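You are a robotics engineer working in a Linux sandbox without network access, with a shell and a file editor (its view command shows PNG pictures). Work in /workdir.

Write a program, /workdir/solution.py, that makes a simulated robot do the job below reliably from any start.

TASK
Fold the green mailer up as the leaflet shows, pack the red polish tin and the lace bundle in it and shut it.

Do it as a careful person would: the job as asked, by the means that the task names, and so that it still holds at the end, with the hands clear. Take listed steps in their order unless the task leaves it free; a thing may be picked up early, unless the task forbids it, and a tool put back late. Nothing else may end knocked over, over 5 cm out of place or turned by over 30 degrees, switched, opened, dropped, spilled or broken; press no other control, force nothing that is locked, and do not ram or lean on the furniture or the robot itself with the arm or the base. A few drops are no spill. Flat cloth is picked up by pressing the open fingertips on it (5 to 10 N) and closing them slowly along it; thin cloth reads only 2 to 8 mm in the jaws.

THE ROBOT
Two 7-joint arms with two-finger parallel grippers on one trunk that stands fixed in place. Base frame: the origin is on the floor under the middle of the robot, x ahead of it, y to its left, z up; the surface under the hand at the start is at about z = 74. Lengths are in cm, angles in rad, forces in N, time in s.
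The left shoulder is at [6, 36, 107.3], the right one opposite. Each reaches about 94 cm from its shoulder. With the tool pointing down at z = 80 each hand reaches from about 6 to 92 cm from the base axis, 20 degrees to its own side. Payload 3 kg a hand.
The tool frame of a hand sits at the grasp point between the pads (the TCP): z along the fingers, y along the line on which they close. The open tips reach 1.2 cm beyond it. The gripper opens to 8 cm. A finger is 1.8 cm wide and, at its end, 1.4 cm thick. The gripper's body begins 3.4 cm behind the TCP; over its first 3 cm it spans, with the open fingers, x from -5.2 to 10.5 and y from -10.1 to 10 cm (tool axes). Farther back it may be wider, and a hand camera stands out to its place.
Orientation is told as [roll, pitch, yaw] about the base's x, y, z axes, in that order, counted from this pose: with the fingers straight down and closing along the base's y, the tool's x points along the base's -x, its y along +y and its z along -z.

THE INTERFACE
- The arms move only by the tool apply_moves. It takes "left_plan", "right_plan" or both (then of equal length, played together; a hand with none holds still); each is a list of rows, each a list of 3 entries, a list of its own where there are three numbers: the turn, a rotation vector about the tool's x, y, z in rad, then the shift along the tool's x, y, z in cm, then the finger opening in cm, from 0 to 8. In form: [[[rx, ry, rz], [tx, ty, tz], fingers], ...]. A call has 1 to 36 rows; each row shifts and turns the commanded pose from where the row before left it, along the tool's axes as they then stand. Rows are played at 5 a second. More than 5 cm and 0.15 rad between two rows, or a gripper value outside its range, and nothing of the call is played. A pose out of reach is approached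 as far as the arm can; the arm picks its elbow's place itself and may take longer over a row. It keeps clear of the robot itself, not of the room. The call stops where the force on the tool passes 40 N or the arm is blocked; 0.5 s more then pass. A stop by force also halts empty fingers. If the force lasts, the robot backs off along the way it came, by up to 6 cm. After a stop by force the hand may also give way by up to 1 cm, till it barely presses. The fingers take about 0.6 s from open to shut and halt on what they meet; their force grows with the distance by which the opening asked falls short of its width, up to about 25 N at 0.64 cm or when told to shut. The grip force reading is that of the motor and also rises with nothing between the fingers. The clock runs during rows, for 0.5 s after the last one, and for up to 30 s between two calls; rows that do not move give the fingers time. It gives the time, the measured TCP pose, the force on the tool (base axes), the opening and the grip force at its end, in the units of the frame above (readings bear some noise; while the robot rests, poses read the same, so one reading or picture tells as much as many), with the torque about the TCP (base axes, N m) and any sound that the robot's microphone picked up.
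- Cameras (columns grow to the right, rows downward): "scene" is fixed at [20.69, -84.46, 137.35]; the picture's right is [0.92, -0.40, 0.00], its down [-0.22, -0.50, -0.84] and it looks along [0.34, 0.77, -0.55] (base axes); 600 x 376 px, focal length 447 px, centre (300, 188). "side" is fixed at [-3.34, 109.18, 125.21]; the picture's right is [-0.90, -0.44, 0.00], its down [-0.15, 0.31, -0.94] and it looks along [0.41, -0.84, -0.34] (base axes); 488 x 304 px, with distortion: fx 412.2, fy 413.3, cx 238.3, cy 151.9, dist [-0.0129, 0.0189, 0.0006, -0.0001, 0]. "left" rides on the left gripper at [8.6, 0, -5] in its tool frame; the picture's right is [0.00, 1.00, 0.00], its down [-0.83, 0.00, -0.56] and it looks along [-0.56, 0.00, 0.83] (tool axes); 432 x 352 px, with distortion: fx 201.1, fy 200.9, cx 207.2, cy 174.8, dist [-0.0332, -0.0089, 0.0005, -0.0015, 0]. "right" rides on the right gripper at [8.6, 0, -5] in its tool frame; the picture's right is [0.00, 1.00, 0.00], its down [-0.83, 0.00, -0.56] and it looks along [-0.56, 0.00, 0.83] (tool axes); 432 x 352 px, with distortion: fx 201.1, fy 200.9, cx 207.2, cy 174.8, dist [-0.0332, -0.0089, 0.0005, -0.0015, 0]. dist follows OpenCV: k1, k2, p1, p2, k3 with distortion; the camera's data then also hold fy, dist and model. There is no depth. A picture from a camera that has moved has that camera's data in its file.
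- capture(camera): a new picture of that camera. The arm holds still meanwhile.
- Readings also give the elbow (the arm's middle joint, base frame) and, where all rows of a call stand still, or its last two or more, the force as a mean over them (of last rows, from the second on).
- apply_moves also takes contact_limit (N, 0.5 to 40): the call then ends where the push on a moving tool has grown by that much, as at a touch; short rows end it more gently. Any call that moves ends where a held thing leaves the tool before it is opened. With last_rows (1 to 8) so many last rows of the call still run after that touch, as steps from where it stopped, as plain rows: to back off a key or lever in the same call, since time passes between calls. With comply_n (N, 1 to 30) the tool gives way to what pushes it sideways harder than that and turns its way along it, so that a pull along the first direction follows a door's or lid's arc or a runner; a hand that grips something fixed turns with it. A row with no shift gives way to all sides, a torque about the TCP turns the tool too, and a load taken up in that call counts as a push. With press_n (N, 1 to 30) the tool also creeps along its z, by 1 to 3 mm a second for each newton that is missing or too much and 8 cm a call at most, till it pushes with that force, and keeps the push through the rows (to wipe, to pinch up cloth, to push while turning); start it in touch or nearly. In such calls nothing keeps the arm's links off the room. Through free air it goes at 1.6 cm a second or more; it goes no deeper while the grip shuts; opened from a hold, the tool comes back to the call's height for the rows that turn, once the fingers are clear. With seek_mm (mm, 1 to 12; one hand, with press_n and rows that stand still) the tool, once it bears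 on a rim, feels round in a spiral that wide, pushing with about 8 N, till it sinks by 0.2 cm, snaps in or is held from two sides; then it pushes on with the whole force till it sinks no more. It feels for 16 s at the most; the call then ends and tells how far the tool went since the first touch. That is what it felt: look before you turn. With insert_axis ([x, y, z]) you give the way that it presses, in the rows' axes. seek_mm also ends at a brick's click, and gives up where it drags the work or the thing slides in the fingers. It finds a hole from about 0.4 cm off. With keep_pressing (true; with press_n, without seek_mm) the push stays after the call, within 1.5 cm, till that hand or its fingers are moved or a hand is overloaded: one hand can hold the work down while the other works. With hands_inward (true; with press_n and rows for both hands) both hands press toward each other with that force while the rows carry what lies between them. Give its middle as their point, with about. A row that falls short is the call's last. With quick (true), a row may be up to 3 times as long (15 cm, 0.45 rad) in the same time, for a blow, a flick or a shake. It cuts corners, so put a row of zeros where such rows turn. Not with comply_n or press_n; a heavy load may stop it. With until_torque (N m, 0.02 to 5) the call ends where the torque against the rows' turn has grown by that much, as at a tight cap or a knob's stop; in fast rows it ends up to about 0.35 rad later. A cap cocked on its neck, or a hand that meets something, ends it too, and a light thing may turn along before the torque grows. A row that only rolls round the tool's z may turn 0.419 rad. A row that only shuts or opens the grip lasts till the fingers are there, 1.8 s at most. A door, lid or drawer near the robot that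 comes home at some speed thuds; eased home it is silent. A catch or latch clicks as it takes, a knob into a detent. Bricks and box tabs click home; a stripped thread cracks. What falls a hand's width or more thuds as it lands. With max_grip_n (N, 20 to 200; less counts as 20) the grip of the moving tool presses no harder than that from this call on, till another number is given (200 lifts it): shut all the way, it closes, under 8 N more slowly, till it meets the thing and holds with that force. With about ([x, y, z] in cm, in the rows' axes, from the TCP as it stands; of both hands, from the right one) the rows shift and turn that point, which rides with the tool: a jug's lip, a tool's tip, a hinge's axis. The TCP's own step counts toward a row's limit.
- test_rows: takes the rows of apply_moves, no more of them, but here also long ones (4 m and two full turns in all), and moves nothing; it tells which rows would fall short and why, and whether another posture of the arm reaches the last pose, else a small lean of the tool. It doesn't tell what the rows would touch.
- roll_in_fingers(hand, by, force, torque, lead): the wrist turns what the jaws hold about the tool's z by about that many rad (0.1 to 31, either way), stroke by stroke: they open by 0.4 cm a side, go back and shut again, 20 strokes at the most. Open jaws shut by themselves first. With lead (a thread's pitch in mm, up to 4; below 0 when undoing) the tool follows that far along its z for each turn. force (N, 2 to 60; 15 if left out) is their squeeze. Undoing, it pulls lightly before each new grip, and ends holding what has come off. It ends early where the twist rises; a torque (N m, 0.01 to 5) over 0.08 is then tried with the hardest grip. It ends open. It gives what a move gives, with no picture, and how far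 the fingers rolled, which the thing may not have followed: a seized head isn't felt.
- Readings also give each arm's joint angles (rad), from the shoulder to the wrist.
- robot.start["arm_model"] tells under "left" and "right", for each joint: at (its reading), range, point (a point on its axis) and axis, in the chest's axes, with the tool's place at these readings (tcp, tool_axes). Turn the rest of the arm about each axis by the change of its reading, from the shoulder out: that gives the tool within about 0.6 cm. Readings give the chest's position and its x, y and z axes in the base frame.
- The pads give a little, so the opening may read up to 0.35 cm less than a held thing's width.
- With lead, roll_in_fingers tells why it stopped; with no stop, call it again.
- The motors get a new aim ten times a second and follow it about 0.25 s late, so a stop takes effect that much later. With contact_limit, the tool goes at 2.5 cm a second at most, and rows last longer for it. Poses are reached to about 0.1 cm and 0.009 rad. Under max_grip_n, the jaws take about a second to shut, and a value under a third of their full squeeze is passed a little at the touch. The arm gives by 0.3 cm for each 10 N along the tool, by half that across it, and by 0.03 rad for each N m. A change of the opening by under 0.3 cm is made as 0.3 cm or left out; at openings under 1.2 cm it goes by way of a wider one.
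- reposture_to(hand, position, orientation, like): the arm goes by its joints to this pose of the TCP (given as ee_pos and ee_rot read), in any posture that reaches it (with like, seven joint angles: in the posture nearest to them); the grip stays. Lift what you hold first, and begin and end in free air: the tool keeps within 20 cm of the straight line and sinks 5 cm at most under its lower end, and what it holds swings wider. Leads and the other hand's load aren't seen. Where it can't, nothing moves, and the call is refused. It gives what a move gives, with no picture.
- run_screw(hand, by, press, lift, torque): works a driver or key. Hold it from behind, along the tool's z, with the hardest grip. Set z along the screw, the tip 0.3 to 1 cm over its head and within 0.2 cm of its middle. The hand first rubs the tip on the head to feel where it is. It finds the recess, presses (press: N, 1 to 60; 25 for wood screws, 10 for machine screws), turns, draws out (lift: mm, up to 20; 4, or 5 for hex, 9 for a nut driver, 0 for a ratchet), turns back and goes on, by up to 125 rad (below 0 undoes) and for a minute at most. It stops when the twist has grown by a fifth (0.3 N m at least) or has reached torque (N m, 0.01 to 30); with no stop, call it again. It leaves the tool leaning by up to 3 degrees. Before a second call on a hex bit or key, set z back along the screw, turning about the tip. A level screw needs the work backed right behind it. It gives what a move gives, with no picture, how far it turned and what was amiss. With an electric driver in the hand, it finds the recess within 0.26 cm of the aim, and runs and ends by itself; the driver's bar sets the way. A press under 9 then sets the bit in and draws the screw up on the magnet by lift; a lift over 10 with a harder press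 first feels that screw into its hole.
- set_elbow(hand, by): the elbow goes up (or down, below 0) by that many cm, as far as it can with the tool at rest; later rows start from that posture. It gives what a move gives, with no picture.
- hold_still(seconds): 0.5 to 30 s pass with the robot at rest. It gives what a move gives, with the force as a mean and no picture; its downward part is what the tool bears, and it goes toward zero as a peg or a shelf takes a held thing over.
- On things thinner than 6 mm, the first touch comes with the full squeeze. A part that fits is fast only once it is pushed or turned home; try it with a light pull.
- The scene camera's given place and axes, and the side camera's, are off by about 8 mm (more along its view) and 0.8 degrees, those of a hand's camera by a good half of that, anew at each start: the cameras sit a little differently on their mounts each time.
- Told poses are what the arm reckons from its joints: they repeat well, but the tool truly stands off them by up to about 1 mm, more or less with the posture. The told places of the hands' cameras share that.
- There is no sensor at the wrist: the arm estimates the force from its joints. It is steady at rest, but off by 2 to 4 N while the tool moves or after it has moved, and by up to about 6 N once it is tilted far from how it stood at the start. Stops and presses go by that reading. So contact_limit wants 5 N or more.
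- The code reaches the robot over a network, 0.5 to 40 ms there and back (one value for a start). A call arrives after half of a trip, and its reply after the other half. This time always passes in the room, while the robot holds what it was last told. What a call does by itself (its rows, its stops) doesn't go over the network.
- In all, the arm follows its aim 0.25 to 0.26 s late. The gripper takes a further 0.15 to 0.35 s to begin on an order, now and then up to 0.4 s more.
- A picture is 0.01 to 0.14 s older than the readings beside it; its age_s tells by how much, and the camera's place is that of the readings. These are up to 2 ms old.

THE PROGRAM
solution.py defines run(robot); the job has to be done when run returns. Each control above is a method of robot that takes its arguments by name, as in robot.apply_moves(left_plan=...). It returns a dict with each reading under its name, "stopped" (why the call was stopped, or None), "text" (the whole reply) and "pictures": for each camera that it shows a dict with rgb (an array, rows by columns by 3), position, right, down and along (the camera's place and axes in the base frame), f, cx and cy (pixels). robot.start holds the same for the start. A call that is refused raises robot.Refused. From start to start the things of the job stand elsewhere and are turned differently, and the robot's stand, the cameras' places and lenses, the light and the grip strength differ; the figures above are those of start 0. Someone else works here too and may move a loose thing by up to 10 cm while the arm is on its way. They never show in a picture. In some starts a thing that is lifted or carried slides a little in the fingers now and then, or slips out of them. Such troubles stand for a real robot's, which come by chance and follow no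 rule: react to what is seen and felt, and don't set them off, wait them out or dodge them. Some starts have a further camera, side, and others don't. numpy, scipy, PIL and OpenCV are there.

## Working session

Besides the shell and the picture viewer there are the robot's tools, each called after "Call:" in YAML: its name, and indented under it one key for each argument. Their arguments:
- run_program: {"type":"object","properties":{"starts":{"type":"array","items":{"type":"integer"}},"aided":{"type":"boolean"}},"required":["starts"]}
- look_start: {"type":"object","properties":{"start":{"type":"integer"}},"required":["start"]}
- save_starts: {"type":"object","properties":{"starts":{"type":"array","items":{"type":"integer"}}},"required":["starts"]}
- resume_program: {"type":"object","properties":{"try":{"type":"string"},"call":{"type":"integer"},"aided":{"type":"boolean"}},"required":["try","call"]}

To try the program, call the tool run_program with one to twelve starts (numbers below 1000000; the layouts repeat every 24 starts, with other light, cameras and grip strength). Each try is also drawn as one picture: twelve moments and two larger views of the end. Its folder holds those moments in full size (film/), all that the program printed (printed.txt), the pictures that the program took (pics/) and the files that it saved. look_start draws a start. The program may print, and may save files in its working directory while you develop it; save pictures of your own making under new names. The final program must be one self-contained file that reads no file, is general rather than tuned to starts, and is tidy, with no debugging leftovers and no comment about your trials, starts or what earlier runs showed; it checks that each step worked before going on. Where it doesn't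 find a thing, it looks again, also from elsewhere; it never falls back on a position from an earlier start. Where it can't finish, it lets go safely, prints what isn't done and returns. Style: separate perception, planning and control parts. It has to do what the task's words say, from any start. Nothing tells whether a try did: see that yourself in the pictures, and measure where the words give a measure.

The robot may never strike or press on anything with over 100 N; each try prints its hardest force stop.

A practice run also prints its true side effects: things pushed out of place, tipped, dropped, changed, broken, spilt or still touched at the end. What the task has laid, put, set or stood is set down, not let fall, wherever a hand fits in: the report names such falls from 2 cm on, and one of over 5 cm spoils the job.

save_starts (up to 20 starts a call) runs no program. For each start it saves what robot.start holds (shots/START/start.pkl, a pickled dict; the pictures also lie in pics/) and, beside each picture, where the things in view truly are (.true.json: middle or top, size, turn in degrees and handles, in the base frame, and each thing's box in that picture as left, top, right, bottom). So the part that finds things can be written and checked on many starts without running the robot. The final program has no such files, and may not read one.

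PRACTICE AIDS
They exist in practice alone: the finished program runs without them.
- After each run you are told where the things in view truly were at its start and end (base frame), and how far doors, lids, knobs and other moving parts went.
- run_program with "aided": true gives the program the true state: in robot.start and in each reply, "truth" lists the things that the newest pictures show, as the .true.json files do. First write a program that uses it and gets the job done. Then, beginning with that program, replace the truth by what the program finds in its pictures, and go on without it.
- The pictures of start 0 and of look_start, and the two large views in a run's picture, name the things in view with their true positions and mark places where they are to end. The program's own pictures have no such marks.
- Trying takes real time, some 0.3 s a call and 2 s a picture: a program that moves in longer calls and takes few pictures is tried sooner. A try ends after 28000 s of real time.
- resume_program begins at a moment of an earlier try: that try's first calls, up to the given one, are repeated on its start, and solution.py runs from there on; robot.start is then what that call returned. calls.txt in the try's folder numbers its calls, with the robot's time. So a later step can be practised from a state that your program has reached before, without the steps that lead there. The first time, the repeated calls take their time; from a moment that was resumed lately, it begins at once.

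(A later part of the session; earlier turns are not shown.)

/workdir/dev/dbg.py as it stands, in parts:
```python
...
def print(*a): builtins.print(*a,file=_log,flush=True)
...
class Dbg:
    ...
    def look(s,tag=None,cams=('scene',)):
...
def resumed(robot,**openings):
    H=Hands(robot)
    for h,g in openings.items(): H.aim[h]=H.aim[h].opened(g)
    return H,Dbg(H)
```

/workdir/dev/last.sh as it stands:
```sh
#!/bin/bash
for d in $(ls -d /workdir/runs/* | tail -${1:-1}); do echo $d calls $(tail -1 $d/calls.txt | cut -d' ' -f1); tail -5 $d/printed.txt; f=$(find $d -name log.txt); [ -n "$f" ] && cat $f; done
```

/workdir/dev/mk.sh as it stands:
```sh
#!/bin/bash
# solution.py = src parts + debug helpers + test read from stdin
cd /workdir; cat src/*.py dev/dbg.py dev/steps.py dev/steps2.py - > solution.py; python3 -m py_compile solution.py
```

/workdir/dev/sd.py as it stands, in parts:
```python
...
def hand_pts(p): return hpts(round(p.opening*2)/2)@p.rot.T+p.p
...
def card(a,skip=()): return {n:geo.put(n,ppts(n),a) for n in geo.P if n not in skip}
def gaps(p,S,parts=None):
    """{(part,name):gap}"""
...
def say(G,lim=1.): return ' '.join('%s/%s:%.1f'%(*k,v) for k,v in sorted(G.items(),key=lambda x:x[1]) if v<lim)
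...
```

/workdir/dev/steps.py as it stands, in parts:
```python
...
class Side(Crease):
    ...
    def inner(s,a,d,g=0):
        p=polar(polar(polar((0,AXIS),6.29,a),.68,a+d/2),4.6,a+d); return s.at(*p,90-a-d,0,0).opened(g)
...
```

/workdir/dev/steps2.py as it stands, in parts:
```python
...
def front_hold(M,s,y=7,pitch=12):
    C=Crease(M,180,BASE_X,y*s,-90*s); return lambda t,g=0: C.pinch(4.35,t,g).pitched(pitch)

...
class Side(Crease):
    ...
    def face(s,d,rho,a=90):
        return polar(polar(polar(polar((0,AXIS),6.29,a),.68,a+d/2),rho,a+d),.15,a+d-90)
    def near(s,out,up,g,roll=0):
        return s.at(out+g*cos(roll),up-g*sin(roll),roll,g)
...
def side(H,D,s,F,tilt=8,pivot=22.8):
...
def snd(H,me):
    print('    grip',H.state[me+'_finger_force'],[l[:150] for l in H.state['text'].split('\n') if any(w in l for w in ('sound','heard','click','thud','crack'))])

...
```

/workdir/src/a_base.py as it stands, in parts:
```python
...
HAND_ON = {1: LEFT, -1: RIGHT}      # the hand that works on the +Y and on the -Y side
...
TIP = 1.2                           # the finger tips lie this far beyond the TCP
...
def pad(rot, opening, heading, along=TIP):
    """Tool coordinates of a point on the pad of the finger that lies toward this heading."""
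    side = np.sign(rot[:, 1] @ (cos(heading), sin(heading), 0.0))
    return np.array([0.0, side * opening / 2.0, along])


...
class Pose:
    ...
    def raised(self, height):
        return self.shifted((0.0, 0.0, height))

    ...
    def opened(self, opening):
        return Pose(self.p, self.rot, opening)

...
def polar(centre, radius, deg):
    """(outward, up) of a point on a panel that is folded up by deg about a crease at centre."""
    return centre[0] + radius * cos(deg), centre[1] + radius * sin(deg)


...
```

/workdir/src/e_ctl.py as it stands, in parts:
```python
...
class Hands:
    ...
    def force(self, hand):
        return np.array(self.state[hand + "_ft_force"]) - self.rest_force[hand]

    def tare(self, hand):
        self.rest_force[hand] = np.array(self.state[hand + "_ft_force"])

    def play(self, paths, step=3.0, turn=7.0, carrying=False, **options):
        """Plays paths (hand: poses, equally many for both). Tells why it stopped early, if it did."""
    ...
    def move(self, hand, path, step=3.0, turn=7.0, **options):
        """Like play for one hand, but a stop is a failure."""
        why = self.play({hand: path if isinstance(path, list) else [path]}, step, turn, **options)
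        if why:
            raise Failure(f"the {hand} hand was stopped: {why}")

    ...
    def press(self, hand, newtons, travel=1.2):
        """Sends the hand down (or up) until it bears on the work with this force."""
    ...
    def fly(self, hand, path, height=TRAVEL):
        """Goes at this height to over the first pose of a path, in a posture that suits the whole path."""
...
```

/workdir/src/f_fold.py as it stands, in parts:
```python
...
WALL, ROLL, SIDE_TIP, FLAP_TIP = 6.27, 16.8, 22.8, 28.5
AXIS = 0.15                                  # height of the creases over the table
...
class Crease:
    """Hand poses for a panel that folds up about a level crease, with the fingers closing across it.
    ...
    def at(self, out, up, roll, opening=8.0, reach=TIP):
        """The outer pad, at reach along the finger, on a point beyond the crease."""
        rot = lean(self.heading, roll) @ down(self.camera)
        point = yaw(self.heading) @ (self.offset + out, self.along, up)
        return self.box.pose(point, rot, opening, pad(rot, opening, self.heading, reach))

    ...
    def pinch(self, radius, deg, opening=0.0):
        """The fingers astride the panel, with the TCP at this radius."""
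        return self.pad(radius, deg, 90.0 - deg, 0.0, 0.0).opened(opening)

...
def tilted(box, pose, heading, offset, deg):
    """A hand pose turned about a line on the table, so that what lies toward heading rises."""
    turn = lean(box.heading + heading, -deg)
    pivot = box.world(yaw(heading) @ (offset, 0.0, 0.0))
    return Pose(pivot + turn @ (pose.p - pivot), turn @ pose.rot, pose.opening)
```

```bash
cd /workdir; dev/last.sh | cut -c1-200 | grep -v 'grip .* \[\]'
```

```text
/workdir/runs/059_start13 calls 397
s | bw=89 fw=90 lfe=90 liw=100 low=90 lwt=79 rbe=-16 row=2 | 46.8 10.2 z74.1 yaw0 tilt0 | L[0 1 0]/3.06 R[ 1 -1 -1]/2.99 t301
0 | bw=89 fw=90 lfe=90 liw=100 low=90 lwt=79 rbe=-16 row=2 | 46.8 10.2 z74.1 yaw0 tilt0 | L[1 2 0]/3.06 R[ 0  0 -1]/2.99 t305
1 | bw=89 fw=90 lfe=90 liw=100 low=90 lwt=79 row=2 | 46.8 10.1 z74.1 yaw0 tilt0 | L[2 2 0]/3.06 R[ 0  0 -1]/2.99 t306
2 | bw=89 fw=90 lfe=90 liw=100 low=90 lwt=79 row=2 | 46.8 10.1 z74.1 yaw0 tilt0 | L[0 3 8]/3.06 R[ 0  1 -1]/2.99 t307
3 | bw=89 fw=90 lfe=90 liw=100 low=90 lwt=79 row=2 | 46.8 10.1 z74.1 yaw0 tilt0 | L[ 1  4 14]/3.06 R[ 0  0 -1]/2.99 t308
4 | bw=89 fw=90 lfe=90 liw=95 low=90 lwt=86 row=2 | 46.8 10.1 z74.1 yaw0 tilt0 | L[ 0  2 18]/3.06 R[ 0  1 -1]/2.99 t310
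5 | bw=89 fw=90 lfe=90 liw=91 low=90 lwt=89 row=2 | 46.8 10.1 z74.1 yaw0 tilt0 | L[-1  5 26]/3.06 R[ 0  0 -1]/2.99 t311
6 | bw=89 fw=90 lfe=90 liw=91 low=90 lwt=89 row=2 | 46.8 10.1 z74.1 yaw0 tilt0 | L[-2  6 32]/3.06 R[ 0  1 -1]/2.99 t312
None
eased | bw=89 fw=90 lfe=90 liw=91 low=90 lwt=88 rbe=-16 | 46.8 10.1 z74.1 yaw0 tilt0 | L[ 1  3 -1]/3.06 R[ 0  0 -2]/2.99 t314
take | bw=89 fw=90 lfe=90 liw=91 low=90 lwt=88 rbe=-16 | 46.8 10.1 z74.1 yaw0 tilt0 | L[0 2 0]/3.06 R[ 0 -1  1]/2.99 t317
front held | bw=89 fw=90 lfe=90 liw=91 low=90 lwt=88 rbe=-16 row=2 | 46.9 10.2 z74.2 yaw1 tilt0 | L[ 0 -2 -1]/0.29 R[ 1  0 -2]/2.99 t328
dragged | bw=89 fw=90 lfe=90 liw=91 low=90 lwt=88 rbe=-16 row=2 | 52.0 10.0 z74.2 yaw0 tilt0 | L[ 0 -2  1]/0.29 R[ 1  1 -2]/2.99 t330
ears | bw=89 fw=90 lfe=90 liw=91 low=90 lwt=88 rbe=-16 riw=8 row=2 rwt=6 | 52.0 10.0 z74.2 yaw0 tilt0 | L[ 0 -2  1]/0.29 R[ 1  1 -2]/2.99 t330
   fly right 0.43 -0.00 [-0.45 -0.34  0.2   2.49  1.06  1.4   0.79]
astride | bw=89 fw=90 lbe=90 lfe=90 liw=91 low=90 lwt=88 rbe=-16 riw=8 row=2 rwt=6 | 52.0 10.0 z74.2 yaw0 tilt0 | L[-1 -2  0]/0.29 R[0 2 2]/7.99 t341
ear1 | fw=90 lbe=90 lfe=90 liw=91 low=90 lwt=88 rbe=102 riw=8 row=2 rwt=6 | 52.1 10.1 z74.2 yaw0 tilt0 | L[ 0  1 -1]/0.29 R[ 0 -1  0]/3.02 t344
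free | bw=90 fw=90 lbe=90 lfe=90 liw=91 low=90 lwt=88 rbe=50 riw=8 row=2 rwt=6 | 52.0 10.0 z74.2 yaw0 tilt0 | L[ 0 -1 -1]/0.29 R[0 2 1]/3.02 t346
   fly right 0.76 0.28 [-1.53  1.17  2.08  2.32 -0.93  1.63  0.92]
behind | bw=90 fw=90 lbe=90 liw=91 low=90 lwt=88 rbe=50 riw=8 row=2 rwt=6 | 52.0 10.0 z74.2 yaw0 tilt0 | L[-1 -1  0]/0.29 R[ 0  1 -1]/0.00 t358
swept | bw=90 fw=90 liw=91 low=90 lwt=88 rbe=50 rfe=163 riw=8 row=2 rwt=6 | 51.9 10.0 z74.2 yaw-1 tilt0 | L[-1 -2 -1]/0.29 R[1 2 0]/7.42 t362
free | bw=90 fw=90 liw=91 low=90 lwt=88 rbe=50 rfe=83 riw=8 row=2 rwt=6 | 52.0 10.0 z74.2 yaw0 tilt0 | L[ 0 -1 -2]/0.29 R[ 0  1 -2]/0.00 t365
   fly right 0.46 0.34 [-1.64  1.52  2.15  2.68 -1.54  1.5   1.08]
behind | bw=90 fw=90 liw=91 low=90 lwt=88 rbe=50 rfe=83 riw=8 row=2 rwt=6 | 52.0 10.0 z74.2 yaw0 tilt0 | L[ 0 -1 -1]/0.29 R[ 0  2 -1]/0.00 t373
swept | bw=90 fw=90 low=90 lwt=88 rbe=159 rfe=83 riw=8 row=2 rwt=6 | 52.1 10.1 z74.2 yaw0 tilt0 | L[ 1 -1  0]/0.29 R[-1  2  0]/7.42 t376
free | bw=90 fw=90 liw=91 low=90 lwt=88 rbe=81 rfe=83 riw=8 row=2 rwt=6 | 52.0 10.0 z74.2 yaw0 tilt0 | L[ 0 -1 -1]/0.29 R[-1  2  0]/0.00 t379
```

```bash
cd /workdir
cat >> dev/steps2.py <<'E'

def lock(H,D,s,C,z0=2.6):
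    me=HAND_ON[s]; cams=('scene',me); N=lambda z,g=.92: C.near(-.34-g/2,z,g)
    H.move(me,[N(z0)]*6,.3); snd(H,me); D.look('shut',cams); H.tare(me)
    for i in range(12):
        why=H.play({me:[H.aim[me].raised(-.25)]},.12); snd(H,me); D.look(i,cams)
        if why or H.force(me)[2]>33 or 'click' in H.state['text']: print(why); break
    H.move(me,N(2.4),.3); H.move(me,[N(2.4,3)]*4); D.look('loose',cams); H.press(me,28); D.look('seated',cams)
    H.move(me,[H.aim[me].raised(6)],1); D.look('eased',cams)
E
dev/mk.sh <<'E'
@guarded
def run(robot):
    H,D=resumed(robot,left=0,right=0)
    C=side(H,D,-1,None,11,9.98); lock(H,D,-1,C)
E
```

```text
(no output)
```

Call:
resume_program:
  try: "059_start13"
  call: 397
  aided: true

```text
start 13: the program ran to its end; ended at 441 s after 103 calls; force stops 1, the hardest at 43 N; side effects: wm box front is still touched; wm box right inner is still touched; picture: runs/060_start13/film.png
truly, at the start (base frame, cm): green mailer middle [51.3, 9.3, 74.1], turned -83.0 degrees; red polish tin middle [58.0, 37.8, 75.0], turned -47.0 degrees; green mailer inside top [51.7, 9.4, 74.3], turned -83.0 degrees; lace bundle middle [46.5, -24.9, 74.8], turned -71.0 degrees; green mailer right back ear middle [61.3, -1.5, 74.1], turned to 0.0 degrees (shut 90.0, open 0.0); green mailer right inner wall middle [53.7, -10.4, 74.1], turned to 0.0 degrees (shut 90.0, open 0.0); green mailer right wall top middle [53.3, -7.0, 74.1], turned to 0.0 degrees (shut 90.0, open 0.0); green mailer right lid wing middle [70.0, 0.5, 74.1], turned to 0.0 degrees (shut 90.0, open 0.0); green mailer right outer wall middle [52.8, -3.6, 74.1], turned to -0.0 degrees (shut 90.0, open 0.0); green mailer left inner wall middle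 [48.8, 29.1, 74.1], turned to 0.0 degrees (shut 90.0, open 0.0); green mailer left wall top middle [49.2, 25.7, 74.1], turned to 0.0 degrees (shut 90.0, open 0.0); green mailer left back ear middle [58.4, 22.3, 74.1], turned to 0.0 degrees (shut 90.0, open 0.0); green mailer left outer wall middle [49.7, 22.2, 74.1], turned to -0.0 degrees (shut 90.0, open 0.0); leaflet middle [84.8, -32.5, 87.3], turned -77.0 degrees; green mailer left lid wing middle [67.3, 22.4, 74.1], turned to 0.0 degrees (shut 90.0, open 0.0); green mailer right front ear middle [44.1, -3.6, 74.1], turned to -0.0 degrees (shut 90.0, open 0.0)
truly, at the end (base frame, cm): green mailer middle [52.0, 9.9, 74.2], turned -90.0 degrees; red polish tin middle [58.0, 37.8, 75.0], turned -47.0 degrees; green mailer inside top [52.4, 9.9, 74.3], turned -90.0 degrees; lace bundle middle [46.5, -24.9, 74.8], turned -71.0 degrees; green mailer right inner wall middle [52.0, 1.1, 80.7], turned to 52.7 degrees (shut 90.0, open 0.0); green mailer right wall top middle [52.0, -2.2, 80.3], turned to 56.6 degrees (shut 90.0, open 0.0); green mailer right front ear middle [48.9, 0.3, 77.2], turned to 87.9 degrees (shut 90.0, open 0.0); green mailer right outer wall middle [52.0, -1.2, 77.1], turned to 67.4 degrees (shut 90.0, open 0.0); green mailer left inner wall middle [52.0, 19.0, 77.4], turned to 91.1 degrees (shut 90.0, open 0.0); green mailer left outer wall middle [52.0, 19.7, 77.3], turned to 89.6 degrees (shut 90.0, open 0.0); green mailer left wall top middle [52.0, 19.4, 80.5], turned to 88.3 degrees (shut 90.0, open 0.0); green mailer front wall middle [46.4, 9.9, 77.3], turned to 89.9 degrees (shut 90.0, open 0.0); green mailer right back ear middle [55.3, 0.3, 77.3], turned to 87.3 degrees (shut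 90.0, open 0.0); green mailer right lid wing middle [57.9, -1.1, 86.0], turned to 0.5 degrees (shut 90.0, open 0.0); green mailer left back ear middle [55.3, 19.4, 77.2], turned to 89.5 degrees (shut 90.0, open 0.0); green mailer lid middle [57.9, 9.9, 86.0], turned to 0.8 degrees (shut 90.0, open 0.0)
truly, parts that move: green mailer right back ear turns from 90 (shut) to 0 (open) degrees: 0 at the start, -15.6 to 160.1 on the way, 87.3 at the end; green mailer right inner wall turns from 90 (shut) to 0 (open) degrees: 0 at the start, 0 to 103.5 on the way, 52.7 at the end; green mailer right wall top turns from 90 (shut) to 0 (open) degrees: 0 at the start, 0 to 98.2 on the way, 56.6 at the end; green mailer right lid wing turns from 90 (shut) to 0 (open) degrees: 0 at the start, 0 to 0.5 on the way, 0.5 at the end; green mailer right outer wall turns from 90 (shut) to 0 (open) degrees: -0 at the start, -0.2 to 90.4 on the way, 67.4 at the end; green mailer left inner wall turns from 90 (shut) to 0 (open) degrees: 0 at the start, 0 to 100.2 on the way, 91.1 at the end; green mailer left wall top turns from 90 (shut) to 0 (open) degrees: 0 at the start, 0 to 89.4 on the way, 88.3 at the end; green mailer left back ear turns from 90 (shut) to 0 (open) degrees: 0 at the start, 0 to 89.5 on the way, 89.5 at the end
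```

```bash
cd /workdir; dev/last.sh | cut -c1-200 | grep -v 'grip .* \[\]' | sed 's/l[a-z][a-z]=[0-9]* //g'
```

```text
/workdir/runs/060_start13 calls 500
side | bw=90 fw=90 rbe=80 rfe=83 riw=8 row=2 rwt=6 | 52.0 10.0 z74.2 yaw0 tilt0 | L[0 0 1]/0.29 R[-1  1 -1]/0.00 t381
   fly right 0.27 0.08 [-1.75  1.37  1.95  2.44 -0.65  1.21  0.67]
tilted | bw=90 fw=90 rbe=80 rfe=83 riw=8 rwt=6 | 52.1 10.3 z76.0 yaw0 tilt11 | L[0 1 0]/0.29 R[-1  1  1]/7.99 t391
propped | bw=90 fw=90 rbe=80 rfe=83 riw=12 row=4 rwt=9 | 52.0 10.1 z74.2 yaw0 tilt0 | L[0 3 1]/0.29 R[-1  1  0]/7.99 t394
hooked | bw=89 fw=90 rbe=81 rfe=83 riw=24 row=23 rwt=19 | 52.0 10.1 z74.2 yaw0 tilt0 | L[0 3 0]/0.29 R[-1  0 -1]/7.99 t396
upright | bw=88 fw=90 rbe=88 rfe=88 riw=27 row=70 rwt=21 | 52.1 10.1 z74.2 yaw0 tilt0 | L[1 2 0]/0.29 R[-1  0  1]/4.97 t399
bent | fw=90 rbe=90 rfe=90 riw=33 row=90 rwt=28 | 52.1 10.1 z74.2 yaw0 tilt0 | L[2 3 0]/0.29 R[-1 -2  2]/4.97 t401
closed | bw=88 fw=90 rbe=89 rfe=89 riw=39 row=86 rwt=30 | 52.1 10.1 z74.2 yaw0 tilt0 | L[0 1 0]/0.29 R[-1  2  3]/0.00 t403
level | bw=88 fw=90 rbe=89 rfe=89 riw=41 row=81 rwt=54 | 52.1 10.1 z74.2 yaw0 tilt0 | L[2 1 0]/0.29 R[-1  0  1]/0.00 t404
astride | bw=88 fw=90 rbe=89 rfe=89 riw=39 row=82 rwt=55 | 52.1 10.1 z74.2 yaw0 tilt0 | L[ 2  1 -1]/0.29 R[0 1 0]/6.44 t407
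roll | fw=90 rbe=89 rfe=89 riw=39 row=83 rwt=61 | 52.1 10.1 z74.2 yaw0 tilt0 | L[ 2  1 -1]/0.29 R[-1  2  1]/6.44 t408
roll | bw=88 fw=90 rbe=89 rfe=89 riw=39 row=81 rwt=70 | 52.1 10.1 z74.2 yaw0 tilt0 | L[ 2  1 -1]/0.29 R[1 0 2]/6.12 t410
roll | bw=88 fw=90 rbe=88 rfe=89 riw=48 row=80 rwt=69 | 52.1 10.1 z74.2 yaw0 tilt0 | L[ 2  2 -2]/0.29 R[0 0 3]/5.51 t411
roll | bw=88 fw=90 rbe=89 rfe=89 riw=54 row=85 rwt=72 | 52.1 10.1 z74.2 yaw0 tilt0 | L[2 1 0]/0.29 R[-2  2  0]/4.64 t412
roll | bw=88 fw=90 rbe=89 rfe=89 riw=55 row=88 rwt=80 | 52.1 10.1 z74.2 yaw0 tilt0 | L[ 2  1 -1]/0.29 R[1 0 1]/3.85 t414
roll | bw=88 fw=90 rbe=89 rfe=89 riw=59 row=88 rwt=87 | 52.1 10.1 z74.2 yaw0 tilt0 | L[ 2  1 -1]/0.29 R[1 1 1]/3.17 t416
roll | bw=88 fw=90 rbe=89 rfe=89 riw=58 row=89 rwt=98 | 52.1 10.0 z74.2 yaw0 tilt0 | L[2 1 0]/0.29 R[0 3 0]/2.59 t417
roll | bw=88 fw=90 rbe=89 rfe=90 riw=63 row=89 rwt=98 | 52.1 10.0 z74.2 yaw0 tilt0 | L[ 3 -1 -1]/0.29 R[1 4 1]/2.34 t418
roll | bw=88 fw=90 rbe=89 rfe=90 riw=63 row=89 rwt=98 | 52.0 10.0 z74.2 yaw0 tilt0 | L[ 3 -2  0]/0.29 R[0 6 4]/2.20 t419
roll | bw=88 fw=90 rbe=89 rfe=90 riw=69 row=89 rwt=94 | 52.0 9.9 z74.1 yaw0 tilt0 | L[ 3 -3 -1]/0.29 R[-2  6  7]/2.05 t420
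shut | bw=88 fw=90 rbe=89 rfe=90 riw=72 row=89 rwt=92 | 52.0 9.8 z74.2 yaw0 tilt0 | L[ 2 -6 -2]/0.29 R[-1  8  4]/2.02 t421
0 | bw=88 fw=90 rbe=89 rfe=90 riw=72 row=89 rwt=91 | 52.0 9.8 z74.1 yaw0 tilt0 | L[ 3 -5 -2]/0.29 R[-1 -2  5]/2.02 t422
1 | bw=88 fw=90 rbe=89 rfe=90 riw=73 row=89 rwt=91 | 52.0 9.8 z74.1 yaw0 tilt0 | L[ 3 -5 -2]/0.29 R[-3 -4 13]/1.98 t424
2 | bw=88 fw=90 rbe=89 rfe=90 riw=73 row=89 rwt=91 | 52.0 9.8 z74.1 yaw0 tilt0 | L[ 3 -5 -2]/0.29 R[-4 -6 17]/1.98 t425
3 | bw=88 fw=90 rbe=89 rfe=90 riw=73 row=89 rwt=90 | 52.0 9.8 z74.1 yaw0 tilt0 | L[ 3 -5 -2]/0.29 R[-5 -7 22]/1.98 t426
4 | bw=88 fw=90 rbe=89 rfe=90 riw=74 row=89 rwt=90 | 52.0 9.8 z74.1 yaw0 tilt0 | L[ 4 -5 -2]/0.29 R[-5 -7 24]/2.02 t427
5 | bw=88 fw=90 rbe=89 rfe=90 riw=74 row=89 rwt=90 | 52.0 9.8 z74.1 yaw0 tilt0 | L[ 3 -5 -2]/0.29 R[-4 -6 26]/2.05 t428
6 | bw=88 fw=90 rbe=89 rfe=90 riw=75 row=89 rwt=89 | 52.0 9.8 z74.1 yaw0 tilt0 | L[ 3 -4 -2]/0.29 R[-3 -7 27]/2.09 t429
7 | bw=88 fw=90 rbe=89 rfe=90 riw=76 row=89 rwt=88 | 52.0 9.8 z74.1 yaw0 tilt0 | L[ 3 -5 -2]/0.29 R[-3 -5 27]/2.12 t430
8 | bw=88 fw=90 rbe=89 rfe=89 riw=77 row=89 rwt=88 | 52.0 9.8 z74.1 yaw0 tilt0 | L[ 3 -4 -2]/0.29 R[-3 -5 30]/2.12 t432
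9 | bw=88 fw=90 rbe=89 rfe=89 riw=81 row=89 rwt=85 | 52.0 9.9 z74.2 yaw0 tilt0 | L[0 2 1]/0.29 R[ 1 -9 -2]/2.02 t433
stopped in row 3 (right hand): the force on the tool passed its limit at 43 N (the readings are from after the stop); the commanded pose is now the measured one
loose | bw=88 fw=90 rbe=89 rfe=89 riw=90 row=89 rwt=74 | 52.0 9.8 z74.2 yaw0 tilt0 | L[0 1 0]/0.29 R[ 0 -7 -5]/3.06 t436
seated | bw=88 fw=90 rbe=89 rfe=90 riw=72 row=89 rwt=91 | 52.0 9.8 z74.1 yaw0 tilt0 | L[1 2 0]/0.29 R[ -3 -11  18]/3.02 t439
eased | bw=88 fw=90 rbe=87 rfe=88 riw=53 row=67 rwt=57 | 52.0 9.9 z74.2 yaw0 tilt0 | L[0 3 0]/0.29 R[ 0 -8 -3]/3.02 t441
```

```bash
cd /workdir
for r in 050 051 052; do grep -E '^(propped|hooked|upright|bent|closed|level|astride|roll)' runs/${r}_start13/log.txt | cut -c1-170 | sed 's/\(r[a-z][a-z]\|fw\|lfe\)=[-0-9]* //g; s/| 4.*tilt/| tilt/'; done; awk '{print}' runs/060_start13/calls.txt | sed -n 398,440p | cut -c1-40 | tr '\n' ';'
```

```text
astride | bw=84 lbe=-20 | tilt0 | L[-1  1  0]/7.99 R[1 0 0]/0.29 t180
astride | bw=84 lbe=-20 | tilt0 | L[-1  0  0]/7.99 R[ 0 -1  0]/0.29 t181
propped | bw=78 lbe=72 liw=4 low=10 lwt=4 | tilt0 | L[-1  0 -1]/7.99 R[0 0 0]/0.29 t223
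hooked | bw=78 lbe=72 liw=8 low=34 lwt=9 | tilt1 | L[-1  1 -1]/7.99 R[ 0 -1  2]/0.29 t225
upright | lbe=88 liw=6 low=86 lwt=7 | tilt0 | L[0 2 1]/5.04 R[-2  0  0]/0.29 t228
bent | bw=75 lbe=94 liw=13 low=90 lwt=45 | tilt0 | L[-1  4  4]/5.04 R[-1 -1 -1]/0.29 t230
closed | bw=75 lbe=87 liw=12 low=84 lwt=58 | tilt0 | L[-1 -1  3]/0.00 R[ 1  0 -2]/0.29 t232
level | bw=75 lbe=87 liw=18 low=80 lwt=74 | tilt0 | L[0 1 1]/0.00 R[ 1  2 -1]/0.29 t234
astride | bw=75 lbe=87 liw=18 low=82 lwt=74 | tilt0 | L[ 1 -1  0]/5.04 R[0 3 0]/0.29 t236
roll | bw=75 lbe=87 liw=27 low=82 lwt=71 | tilt0 | L[ 1 -1  1]/4.75 R[0 3 0]/0.29 t238
roll | bw=75 lbe=87 liw=27 low=82 lwt=71 | tilt0 | L[-2  1 22]/4.75 R[ 1  3 -1]/0.29 t239
astride | bw=76 lbe=87 liw=19 low=82 lwt=74 | tilt0 | L[ 1 -1  2]/6.48 R[1 3 0]/0.29 t238
roll | bw=76 lbe=87 liw=29 low=82 lwt=70 | tilt0 | L[-1  0  4]/6.19 R[1 2 0]/0.29 t239
roll | bw=76 lbe=87 liw=48 low=83 lwt=60 | tilt0 | L[0 1 4]/6.23 R[1 3 0]/0.29 t240
roll | bw=76 lbe=89 liw=68 low=86 lwt=50 | tilt0 | L[2 1 4]/5.54 R[1 2 0]/0.29 t242
roll | bw=76 lbe=88 liw=75 low=87 lwt=52 | tilt0 | L[1 1 3]/4.54 R[1 2 0]/0.29 t243
roll | bw=77 lbe=89 liw=77 low=88 lwt=58 | tilt0 | L[0 1 3]/3.85 R[0 1 0]/0.29 t244
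roll | bw=77 lbe=89 liw=92 low=89 lwt=54 | tilt0 | L[-1  1  5]/3.17 R[ 1  1 -1]/0.29 t245
roll | bw=78 lbe=89 liw=103 low=89 lwt=50 | tilt0 | L[0 3 6]/2.77 R[1 1 0]/0.29 t248
roll | bw=78 lbe=89 liw=109 low=89 lwt=50 | tilt0 | L[1 0 3]/2.41 R[0 2 0]/0.29 t250
roll | bw=78 lbe=89 liw=111 low=89 lwt=50 | tilt0 | L[ 1 -2  7]/2.20 R[0 3 0]/0.29 t251
roll | bw=79 lbe=89 liw=114 low=90 lwt=53 | tilt0 | L[-1 -2  7]/1.80 R[1 3 0]/0.29 t253
398 380.8 s capture;399 381.5 s apply_moves;400 383.0 s apply_moves;401 384.9 s apply_moves;402 386.8 s reposture_to;403 388.7 s apply_moves;404 389.8 s apply_moves;405 391.2 s apply_moves;406 391.2 s capture;407 392.6 s apply_moves;408 393.9 s apply_moves;409 393.9 s capture;410 396.1 s apply_moves;411 396.1 s capture;412 398.6 s apply_moves;413 398.6 s capture;414 398.7 s capture;415 400.8 s apply_moves;416 400.8 s capture;417 400.8 s capture;418 402.7 s apply_moves;419 402.7 s capture;420 402.8 s capture;421 404.5 s apply_moves;422 404.5 s capture;423 404.5 s capture;424 407.2 s apply_moves;425 407.2 s capture;426 407.2 s capture;427 408.5 s apply_moves;428 408.5 s capture;429 408.5 s capture;430 409.9 s apply_moves;431 409.9 s capture;432 409.9 s capture;433 411.2 s apply_moves;434 411.2 s capture;435 411.2 s capture;436 412.5 s apply_moves;437 412.5 s capture;438 412.5 s capture;439 413.9 s apply_moves;440 413.9 s capture;
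```

```bash
cd /workdir; cat >> dev/steps2.py <<'E'

def knee(M,s,x): return Crease(M,90*s,ROLL,-s*x,180)
def lift_pose(C,a,phi,r=4.8,g=0):
    return C.at(*polar(polar((0,AXIS),6.97,a),r,phi),90-phi,0,0).opened(g)
def side2(H,D,s,tilt=8,pivot=22.8,x=-1.5,top=108):
    M=D.look('side'); me,ot=HAND_ON[s],HAND_ON[-s]; C=Side(M,s,x); K3=knee(M,s,x); cams=('scene',me); grip=H.aim[ot]; r=4.8
    hook=[C.at(15,1.6,38),C.at(11,1.6,38)]
    close=[K3.at(3.4,2.3,37,6.5),K3.pad(r-TIP,53,35,4.5),K3.pad(r-TIP,53,35,3),K3.pad(r-TIP,54,35,1.5),K3.pad(r-TIP,54,35,1.5)]+[K3.pinch(r,55)]*3
    lift=[lift_pose(C,a,p) for a,p in ((0,75),(15,80),(30,85),(45,90),(60,95),(75,100),(88,100))]
    far=polar(polar((0,AXIS),6.97,88),r-TIP,100); p=C.face(65,3.2)
    bend=[C.at(*far,-10,g) for g in (1.5,3,5)]+[C.at(*C.face(d,3.2),ro,5) for d,ro in ((25,10),(40,25),(55,38),(65,38))]
    T=[C.at(*p,38,g) for g in (4,3,2,1,0,0,0)]+[C.near(*C.face(d,3.),0,ro) for d,ro in ((73,25),(81,12),(90,0))]+[C.near(*C.face(90,3.),g,0) for g in (1.5,3,4.5,5.6,5.6,5.6)]
    K=[]
    for d,rho,w in ((100,3.2,1.5),(110,3.5,1.2),(120,3.8,.8),(130,4.1,.4),(140,4.3,.25),(150,4.3,.2),(158,4.1,.2),(165,3.9,.2),(172,3.7,.2)):
        o,z=C.face(d,rho); K.append(C.near(o,max(z,2.6),w-o))
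    H.fly(me,hook+close+[K3.pinch(r,top)]+lift+bend+T+K,88); H.move(me,hook[0]); H.tare(me)
    H.move(ot,tilted(M,grip,90*s,-pivot,tilt),1,3); H.move(me,hook[1],1); H.move(ot,grip,1,3); D.look('propped')
    H.move(me,close,1); D.look('pinched',cams)
    H.move(me,[K3.pinch(r-.25,t) for t in (62,69,76)],1); D.look(76,cams); z=H.aim[me].p[2]; H.press(me,17); r2=r-.25-(z-H.aim[me].p[2]); print(r2)
    H.move(me,[K3.pinch(r2,t) for t in list(range(83,top,7))+[top]],1); D.look('prefold',cams)
    H.move(me,[K3.pinch(r-.2,t) for t in (95,85)]+lift,1.5); D.look('lifted',cams)
    H.move(me,bend[:3],1); D.look('opened',cams); H.move(me,bend[3:],.7); D.look('bent',cams)
    H.move(me,T[:7],.7); D.look('closed',cams)
    H.move(me,T[7:10],.5); D.look('level',cams)
    H.move(me,T[10:],.7); D.look('astride',cams)
    for p in K: H.move(me,[p]*2,.3); D.look('roll',cams)
    return C
E
sed -i 's/def lock(H,D,s,C,z0=2.6)/def lock(H,D,s,C,z0=2.9)/' dev/steps2.py
cat > tmp/t.py <<'E'
exec(open('/workdir/dev/sd.py').read()); exec(open('/workdir/dev/steps.py').read()); exec(open('/workdir/dev/steps2.py').read())
s=1; A=front_hold(O,s)(90); a=dict(fw=90,bw=85,lid=2,lbe=78,lfe=80,rbe=-15)
def chk(p,a,skip=()): return say(gaps(p,dict(card(a,skip),H=hand_pts(A))),1)
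for x in (-1.5,0):
  for t in (100,108,114): print(x,t,chk(knee(O,s,x).pinch(4.3,t),dict(a,liw=t),('liw',)))
print(chk(lift_pose(Side(O,s,-1.5),88,100),dict(a,low=88,liw=12),('liw',)))
E
python3 tmp/t.py
dev/mk.sh <<'E'
@guarded
def run(robot):
    H,D=resumed(robot,left=0,right=0)
    C=side2(H,D,-1,11,9.98,top=106); lock(H,D,-1,C)
E
```

```text
-1.5 100 body/lfe:0.4
-1.5 108 body/lfe:-0.3 body/lbe:0.8
-1.5 114 body/lfe:-0.7 body/lbe:0.4 body/fw:0.8
0 100 body/lbe:0.7 body/lfe:0.7
0 108 body/lbe:0.2 body/lfe:0.2 blk/llw:0.9
0 114 body/lfe:-0.1 body/lbe:-0.1 f-/lbe:0.9 blk/llw:0.9
```

Call:
resume_program:
  try: "059_start13"
  call: 397
  aided: true

```text
start 13: the program ran to its end; ended at 420 s after 47 calls; force stops 1, the hardest at 43 N; side effects: wm box front is still touched; wm box right inner is still touched; picture: runs/061_start13/film.png
truly, at the start (base frame, cm): green mailer middle [51.3, 9.3, 74.1], turned -83.0 degrees; red polish tin middle [58.0, 37.8, 75.0], turned -47.0 degrees; green mailer inside top [51.7, 9.4, 74.3], turned -83.0 degrees; lace bundle middle [46.5, -24.9, 74.8], turned -71.0 degrees; green mailer right back ear middle [61.3, -1.5, 74.1], turned to 0.0 degrees (shut 90.0, open 0.0); green mailer right inner wall middle [53.7, -10.4, 74.1], turned to 0.0 degrees (shut 90.0, open 0.0); green mailer right wall top middle [53.3, -7.0, 74.1], turned to 0.0 degrees (shut 90.0, open 0.0); green mailer right lid wing middle [70.0, 0.5, 74.1], turned to 0.0 degrees (shut 90.0, open 0.0); green mailer right outer wall middle [52.8, -3.6, 74.1], turned to -0.0 degrees (shut 90.0, open 0.0); green mailer left inner wall middle [48.8, 29.1, 74.1], turned to 0.0 degrees (shut 90.0, open 0.0); green mailer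 left wall top middle [49.2, 25.7, 74.1], turned to 0.0 degrees (shut 90.0, open 0.0); green mailer left back ear middle [58.4, 22.3, 74.1], turned to 0.0 degrees (shut 90.0, open 0.0); green mailer left outer wall middle [49.7, 22.2, 74.1], turned to -0.0 degrees (shut 90.0, open 0.0); leaflet middle [84.8, -32.5, 87.3], turned -77.0 degrees; green mailer left lid wing middle [67.3, 22.4, 74.1], turned to 0.0 degrees (shut 90.0, open 0.0); green mailer right front ear middle [44.1, -3.6, 74.1], turned to -0.0 degrees (shut 90.0, open 0.0)
truly, at the end (base frame, cm): green mailer middle [52.0, 10.1, 74.2], turned -90.0 degrees; green mailer inside top [52.4, 10.1, 74.3], turned -90.0 degrees; lace bundle middle [46.5, -24.9, 74.8], turned -71.0 degrees; green mailer right inner wall middle [52.0, 1.3, 80.4], turned to 57.0 degrees (shut 90.0, open 0.0); green mailer right wall top middle [52.0, -2.0, 80.2], turned to 58.5 degrees (shut 90.0, open 0.0); green mailer right front ear middle [48.9, 0.5, 77.2], turned to 87.8 degrees (shut 90.0, open 0.0); green mailer right outer wall middle [52.0, -1.0, 77.1], turned to 66.4 degrees (shut 90.0, open 0.0); green mailer left inner wall middle [52.0, 19.3, 77.4], turned to 91.0 degrees (shut 90.0, open 0.0); green mailer left outer wall middle [52.0, 20.0, 77.3], turned to 89.6 degrees (shut 90.0, open 0.0); green mailer left wall top middle [52.0, 19.7, 80.5], turned to 88.3 degrees (shut 90.0, open 0.0); green mailer right back ear middle [55.2, 0.5, 77.2], turned to 87.3 degrees (shut 90.0, open 0.0); green mailer front wall middle [46.3, 10.1, 77.3], turned to 89.9 degrees (shut 90.0, open 0.0); green mailer right lid wing middle [57.8, -0.9, 86.0], turned to 0.5 degrees (shut 90.0, open 0.0); green mailer lid middle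 [57.8, 10.1, 86.0], turned to 0.8 degrees (shut 90.0, open 0.0); green mailer back wall middle [57.7, 10.2, 77.3], turned to 88.8 degrees (shut 90.0, open 0.0); green mailer left lid wing middle [57.8, 21.2, 86.0], turned to -1.0 degrees (shut 90.0, open 0.0)
truly, parts that move: green mailer right back ear turns from 90 (shut) to 0 (open) degrees: 0 at the start, 0 to 89.1 on the way, 87.3 at the end; green mailer right inner wall turns from 90 (shut) to 0 (open) degrees: 0 at the start, 0 to 89.2 on the way, 57 at the end; green mailer right wall top turns from 90 (shut) to 0 (open) degrees: 0 at the start, 0 to 70.8 on the way, 58.5 at the end; green mailer right lid wing turns from 90 (shut) to 0 (open) degrees: 0 at the start, 0 to 0.5 on the way, 0.5 at the end; green mailer right outer wall turns from 90 (shut) to 0 (open) degrees: -0 at the start, -1 to 86.1 on the way, 66.4 at the end; green mailer left inner wall turns from 90 (shut) to 0 (open) degrees: 0 at the start, 0 to 91 on the way, 91 at the end; green mailer left wall top turns from 90 (shut) to 0 (open) degrees: 0 at the start, 0 to 88.3 on the way, 88.3 at the end; green mailer left back ear turns from 90 (shut) to 0 (open) degrees: 0 at the start, 0 to 89.5 on the way, 89.5 at the end
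```

```bash
cd /workdir; dev/last.sh | cut -c1-200 | grep -v 'grip .* \[\]' | sed 's/\(l[a-z][a-z]\|bw\|fw\)=[0-9]* //g'
```

```text
/workdir/runs/061_start13 calls 444
side | rbe=80 rfe=83 riw=8 row=2 rwt=6 | 52.0 10.0 z74.2 yaw0 tilt0 | L[0 0 1]/0.29 R[-1  1 -1]/0.00 t381
   fly right 0.25 0.09 [-1.75  1.37  1.95  2.44 -0.65  1.21  0.67]
propped | rbe=80 rfe=83 riw=12 row=4 rwt=9 | 52.1 10.1 z74.2 yaw0 tilt0 | L[0 3 1]/0.29 R[-1  1 -1]/7.99 t394
pinched | rbe=80 rfe=83 riw=31 row=3 rwt=18 | 52.0 9.8 z74.3 yaw0 tilt1 | L[ 1 -5  0]/0.29 R[-2  8 -1]/0.29 t396
76 | rbe=80 rfe=83 riw=46 row=3 rwt=25 | 52.0 10.0 z74.2 yaw0 tilt0 | L[ 1 -3  1]/0.29 R[-1  5  0]/0.29 t398
3.350000000000011
prefold | rbe=80 rfe=88 riw=87 rwt=16 | 52.0 10.2 z74.2 yaw0 tilt0 | L[0 4 1]/0.29 R[-3 -1 14]/0.29 t402
lifted | rbe=89 rfe=89 riw=9 row=86 rwt=4 | 52.1 10.0 z74.6 yaw0 tilt3 | L[1 2 3]/0.29 R[ 0  0 -3]/0.29 t406
opened | rbe=88 rfe=88 riw=47 row=70 rwt=12 | 52.0 10.0 z74.6 yaw0 tilt2 | L[1 1 3]/0.29 R[ 0  1 -2]/4.97 t407
bent | rbe=89 rfe=89 riw=65 row=86 rwt=17 | 52.0 10.1 z74.1 yaw0 tilt0 | L[-1  2  1]/0.29 R[ 1 -1  2]/4.93 t409
closed | rbe=89 rfe=89 riw=72 row=80 rwt=19 | 52.0 10.1 z74.2 yaw0 tilt0 | L[0 2 0]/0.29 R[-1  0 -1]/0.00 t411
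level | rbe=88 rfe=89 riw=81 row=79 rwt=21 | 52.0 10.1 z74.2 yaw0 tilt0 | L[1 1 0]/0.29 R[1 0 1]/0.00 t413
astride | rbe=87 rfe=88 riw=89 row=66 rwt=22 | 52.0 10.1 z74.2 yaw0 tilt0 | L[0 2 0]/0.29 R[1 1 0]/5.62 t415
roll | rbe=88 rfe=88 riw=85 row=70 rwt=26 | 52.0 10.1 z74.2 yaw0 tilt0 | L[1 2 0]/0.29 R[-3 -2 10]/5.29 t417
roll | rbe=88 rfe=88 riw=43 row=67 rwt=71 | 52.0 10.1 z74.2 yaw0 tilt0 | L[ 1  3 -1]/0.29 R[-5 -7 18]/5.15 t418
Traceback (most recent call last):
  File "solution.py", line 426, in run
    try: f(robot)
         ~^^^^^^^
  File "solution.py", line 738, in run
    C=side2(H,D,-1,11,9.98,top=106); lock(H,D,-1,C)
  File "solution.py", line 733, in side2
    for p in K: H.move(me,[p]*2,.3); D.look('roll',cams)
                ~~~~~~^^^^^^^^^^^^^
  File "solution.py", line 285, in move
    raise Failure(f"the {hand} hand was stopped: {why}")
<run_path>.Failure: the right hand was stopped: stopped in row 4 (right hand): the force on the tool passed its limit at 43 N (the readings are from after the stop); the commanded pose is now the meas
```

```bash
cd /workdir
python3 - <<'E'
s=open('dev/steps2.py').read()
i=s.index('def knee(')
s=s[:i]+'''def inner(C,r,phi,a=0,top=20,g=0):
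    """pinch of the inner wall that points at phi"""
    return C.at(*polar(polar(polar((0,AXIS),6.29,a),.68,a+top),r,phi),90-phi,0,0).opened(g)
def face(d,rho,top=22):
    return polar(polar(polar((0,6.44),.68,90+top),rho,90+d),.15,d)
def span(C,near,far):
    o,z=far[0]-near[0],near[1]-far[1]; return C.at(*far,np.degrees(np.arctan2(z,o)),np.hypot(o,z))
def side2(H,D,s,tilt=8,pivot=22.8,x=-1,top=108):
    M=D.look('side'); me,ot=HAND_ON[s],HAND_ON[-s]; C=Side(M,s,x); cams=('scene',me); grip=H.aim[ot]; r=5.1
    hook=[C.at(15,1.6,38),C.at(11,1.6,38)]
    pinch=inner(C,r,55,3); tip=polar((6.9,.7),r-TIP,53)
    close=[C.at(10.2,2.5,37,6.5)]+[C.at(*tip,35,g) for g in (4.5,3,1.5,1.5)]+[pinch]*3
    fold=[inner(C,r,64,2),inner(C,r-.2,73,1)]+[inner(C,r-.7,t,0,17) for t in (82,90,98,top)]
    lift=[inner(C,r-.2,p,a,t) for a,p,t in ((0,92,15),(0,80,12),(15,82,8),(30,86,6),(45,91,5),(60,98,4),(72,106,4))]
    far=polar(polar((0,AXIS),6.97,72),r-.2-TIP,106); p=face(68,3.2,17)
    bend=[C.at(*far,-16,g) for g in (1.5,3,5)]+[C.at(*face(d,3.2,t),ro,5) for d,t,ro in ((35,8,5),(52,12,22),(68,17,35))]
    n=face(74,2.3,19)
    T=[C.at(*p,35,g) for g in (4,3,2,1,0,0,0)]+[C.near(*face(71,2.8,18),0,20),C.near(*n,0,5)]+[C.near(*n,g,5) for g in (1.5,3,4.5,6.5,6.5,6.5)]+[span(C,n,f) for f in ((3.4,5.3),(2,5.3),(.7,5.3))]
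    K=[span(C,face(d,rho,t),(w,z)) for d,rho,t,w,z in ((90,2.8,22,.4,5.3),(110,3.3,24,.3,5),(130,3.8,26,.25,4.5),(145,4.2,30,.2,3.5),(158,4.3,40,.2,2.95),(168,4.1,50,.2,2.85))]
    H.fly(me,hook+close+fold+lift+bend+T+K,88); H.move(me,hook[0]); H.tare(me)
    H.move(ot,tilted(M,grip,90*s,-pivot,tilt),1,3); H.move(me,hook[1],1); H.move(ot,grip,1,3); D.look('propped')
    H.move(me,close,1); D.look('pinched',cams)
    H.move(me,fold,1); D.look('prefold',cams)
    H.move(me,lift,1.5); D.look('lifted',cams)
    H.move(me,bend[:3],1); D.look('opened',cams); H.move(me,bend[3:],.7); D.look('bent',cams)
    H.move(me,T[:7],.7); D.look('closed',cams)
    H.move(me,T[7:9],.5); D.look('level',cams)
    H.move(me,T[9:15],.7); D.look('wide',cams)
    H.move(me,T[15:],.7); D.look('astride',cams)
    for p in K: H.move(me,[p]*2,.4); D.look('roll',cams)
    return C
'''
open('dev/steps2.py','w').write(s)
E
dev/mk.sh <<'E'
@guarded
def run(robot):
    H,D=resumed(robot,left=0,right=0)
    C=side2(H,D,-1,11,9.98,top=106); lock(H,D,-1,C)
E
```

```text
(no output)
```

Call:
resume_program:
  try: "059_start13"
  call: 397
  aided: true

```text
start 13: the program ran to its end; ended at 443 s after 97 calls; force stops 1, the hardest at 42 N; side effects: wm box front is still touched; wm box right inner is still touched; picture: runs/062_start13/film.png
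truly, at the start (base frame, cm): green mailer middle [51.3, 9.3, 74.1], turned -83.0 degrees; red polish tin middle [58.0, 37.8, 75.0], turned -47.0 degrees; green mailer inside top [51.7, 9.4, 74.3], turned -83.0 degrees; lace bundle middle [46.5, -24.9, 74.8], turned -71.0 degrees; green mailer right back ear middle [61.3, -1.5, 74.1], turned to 0.0 degrees (shut 90.0, open 0.0); green mailer right inner wall middle [53.7, -10.4, 74.1], turned to 0.0 degrees (shut 90.0, open 0.0); green mailer right wall top middle [53.3, -7.0, 74.1], turned to 0.0 degrees (shut 90.0, open 0.0); green mailer right lid wing middle [70.0, 0.5, 74.1], turned to 0.0 degrees (shut 90.0, open 0.0); green mailer right outer wall middle [52.8, -3.6, 74.1], turned to -0.0 degrees (shut 90.0, open 0.0); green mailer left inner wall middle [48.8, 29.1, 74.1], turned to 0.0 degrees (shut 90.0, open 0.0); green mailer left wall top middle [49.2, 25.7, 74.1], turned to 0.0 degrees (shut 90.0, open 0.0); green mailer left back ear middle [58.4, 22.3, 74.1], turned to 0.0 degrees (shut 90.0, open 0.0); green mailer left outer wall middle [49.7, 22.2, 74.1], turned to -0.0 degrees (shut 90.0, open 0.0); leaflet middle [84.8, -32.5, 87.3], turned -77.0 degrees; green mailer left lid wing middle [67.3, 22.4, 74.1], turned to 0.0 degrees (shut 90.0, open 0.0); green mailer right front ear middle [44.1, -3.6, 74.1], turned to -0.0 degrees (shut 90.0, open 0.0)
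truly, at the end (base frame, cm): green mailer middle [52.0, 10.1, 74.2], turned -90.0 degrees; green mailer inside top [52.4, 10.1, 74.3], turned -90.0 degrees; lace bundle middle [46.5, -24.9, 74.8], turned -71.0 degrees; green mailer right inner wall middle [52.0, -0.5, 80.4], turned to 73.9 degrees (shut 90.0, open 0.0); green mailer right wall top middle [52.0, -3.6, 79.5], turned to 43.6 degrees (shut 90.0, open 0.0); green mailer right front ear middle [48.8, 0.4, 77.2], turned to 86.5 degrees (shut 90.0, open 0.0); green mailer left inner wall middle [52.0, 19.2, 77.4], turned to 91.1 degrees (shut 90.0, open 0.0); green mailer right outer wall middle [52.0, -1.7, 76.6], turned to 51.8 degrees (shut 90.0, open 0.0); green mailer left outer wall middle [52.0, 19.9, 77.3], turned to 89.6 degrees (shut 90.0, open 0.0); green mailer left wall top middle [52.0, 19.6, 80.5], turned to 88.3 degrees (shut 90.0, open 0.0); green mailer right back ear middle [55.2, 0.4, 77.2], turned to 85.6 degrees (shut 90.0, open 0.0); green mailer front wall middle [46.3, 10.1, 77.3], turned to 89.7 degrees (shut 90.0, open 0.0); green mailer right lid wing middle [57.8, -1.0, 86.0], turned to 0.5 degrees (shut 90.0, open 0.0); green mailer left back ear middle [55.2, 19.6, 77.2], turned to 89.5 degrees (shut 90.0, open 0.0); green mailer lid middle [57.8, 10.1, 85.9], turned to 0.8 degrees (shut 90.0, open 0.0); green mailer back wall middle [57.7, 10.1, 77.3], turned to 88.6 degrees (shut 90.0, open 0.0)
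truly, parts that move: green mailer right back ear turns from 90 (shut) to 0 (open) degrees: 0 at the start, 0 to 90.1 on the way, 85.6 at the end; green mailer right inner wall turns from 90 (shut) to 0 (open) degrees: 0 at the start, 0 to 135 on the way, 73.9 at the end; green mailer right wall top turns from 90 (shut) to 0 (open) degrees: 0 at the start, 0 to 85.7 on the way, 43.6 at the end; green mailer right lid wing turns from 90 (shut) to 0 (open) degrees: 0 at the start, 0 to 0.5 on the way, 0.5 at the end; green mailer right outer wall turns from 90 (shut) to 0 (open) degrees: -0 at the start, -0.3 to 90.5 on the way, 51.8 at the end; green mailer left inner wall turns from 90 (shut) to 0 (open) degrees: 0 at the start, 0 to 91.1 on the way, 91.1 at the end; green mailer left wall top turns from 90 (shut) to 0 (open) degrees: 0 at the start, 0 to 88.3 on the way, 88.3 at the end; green mailer left back ear turns from 90 (shut) to 0 (open) degrees: 0 at the start, 0 to 89.5 on the way, 89.5 at the end
```

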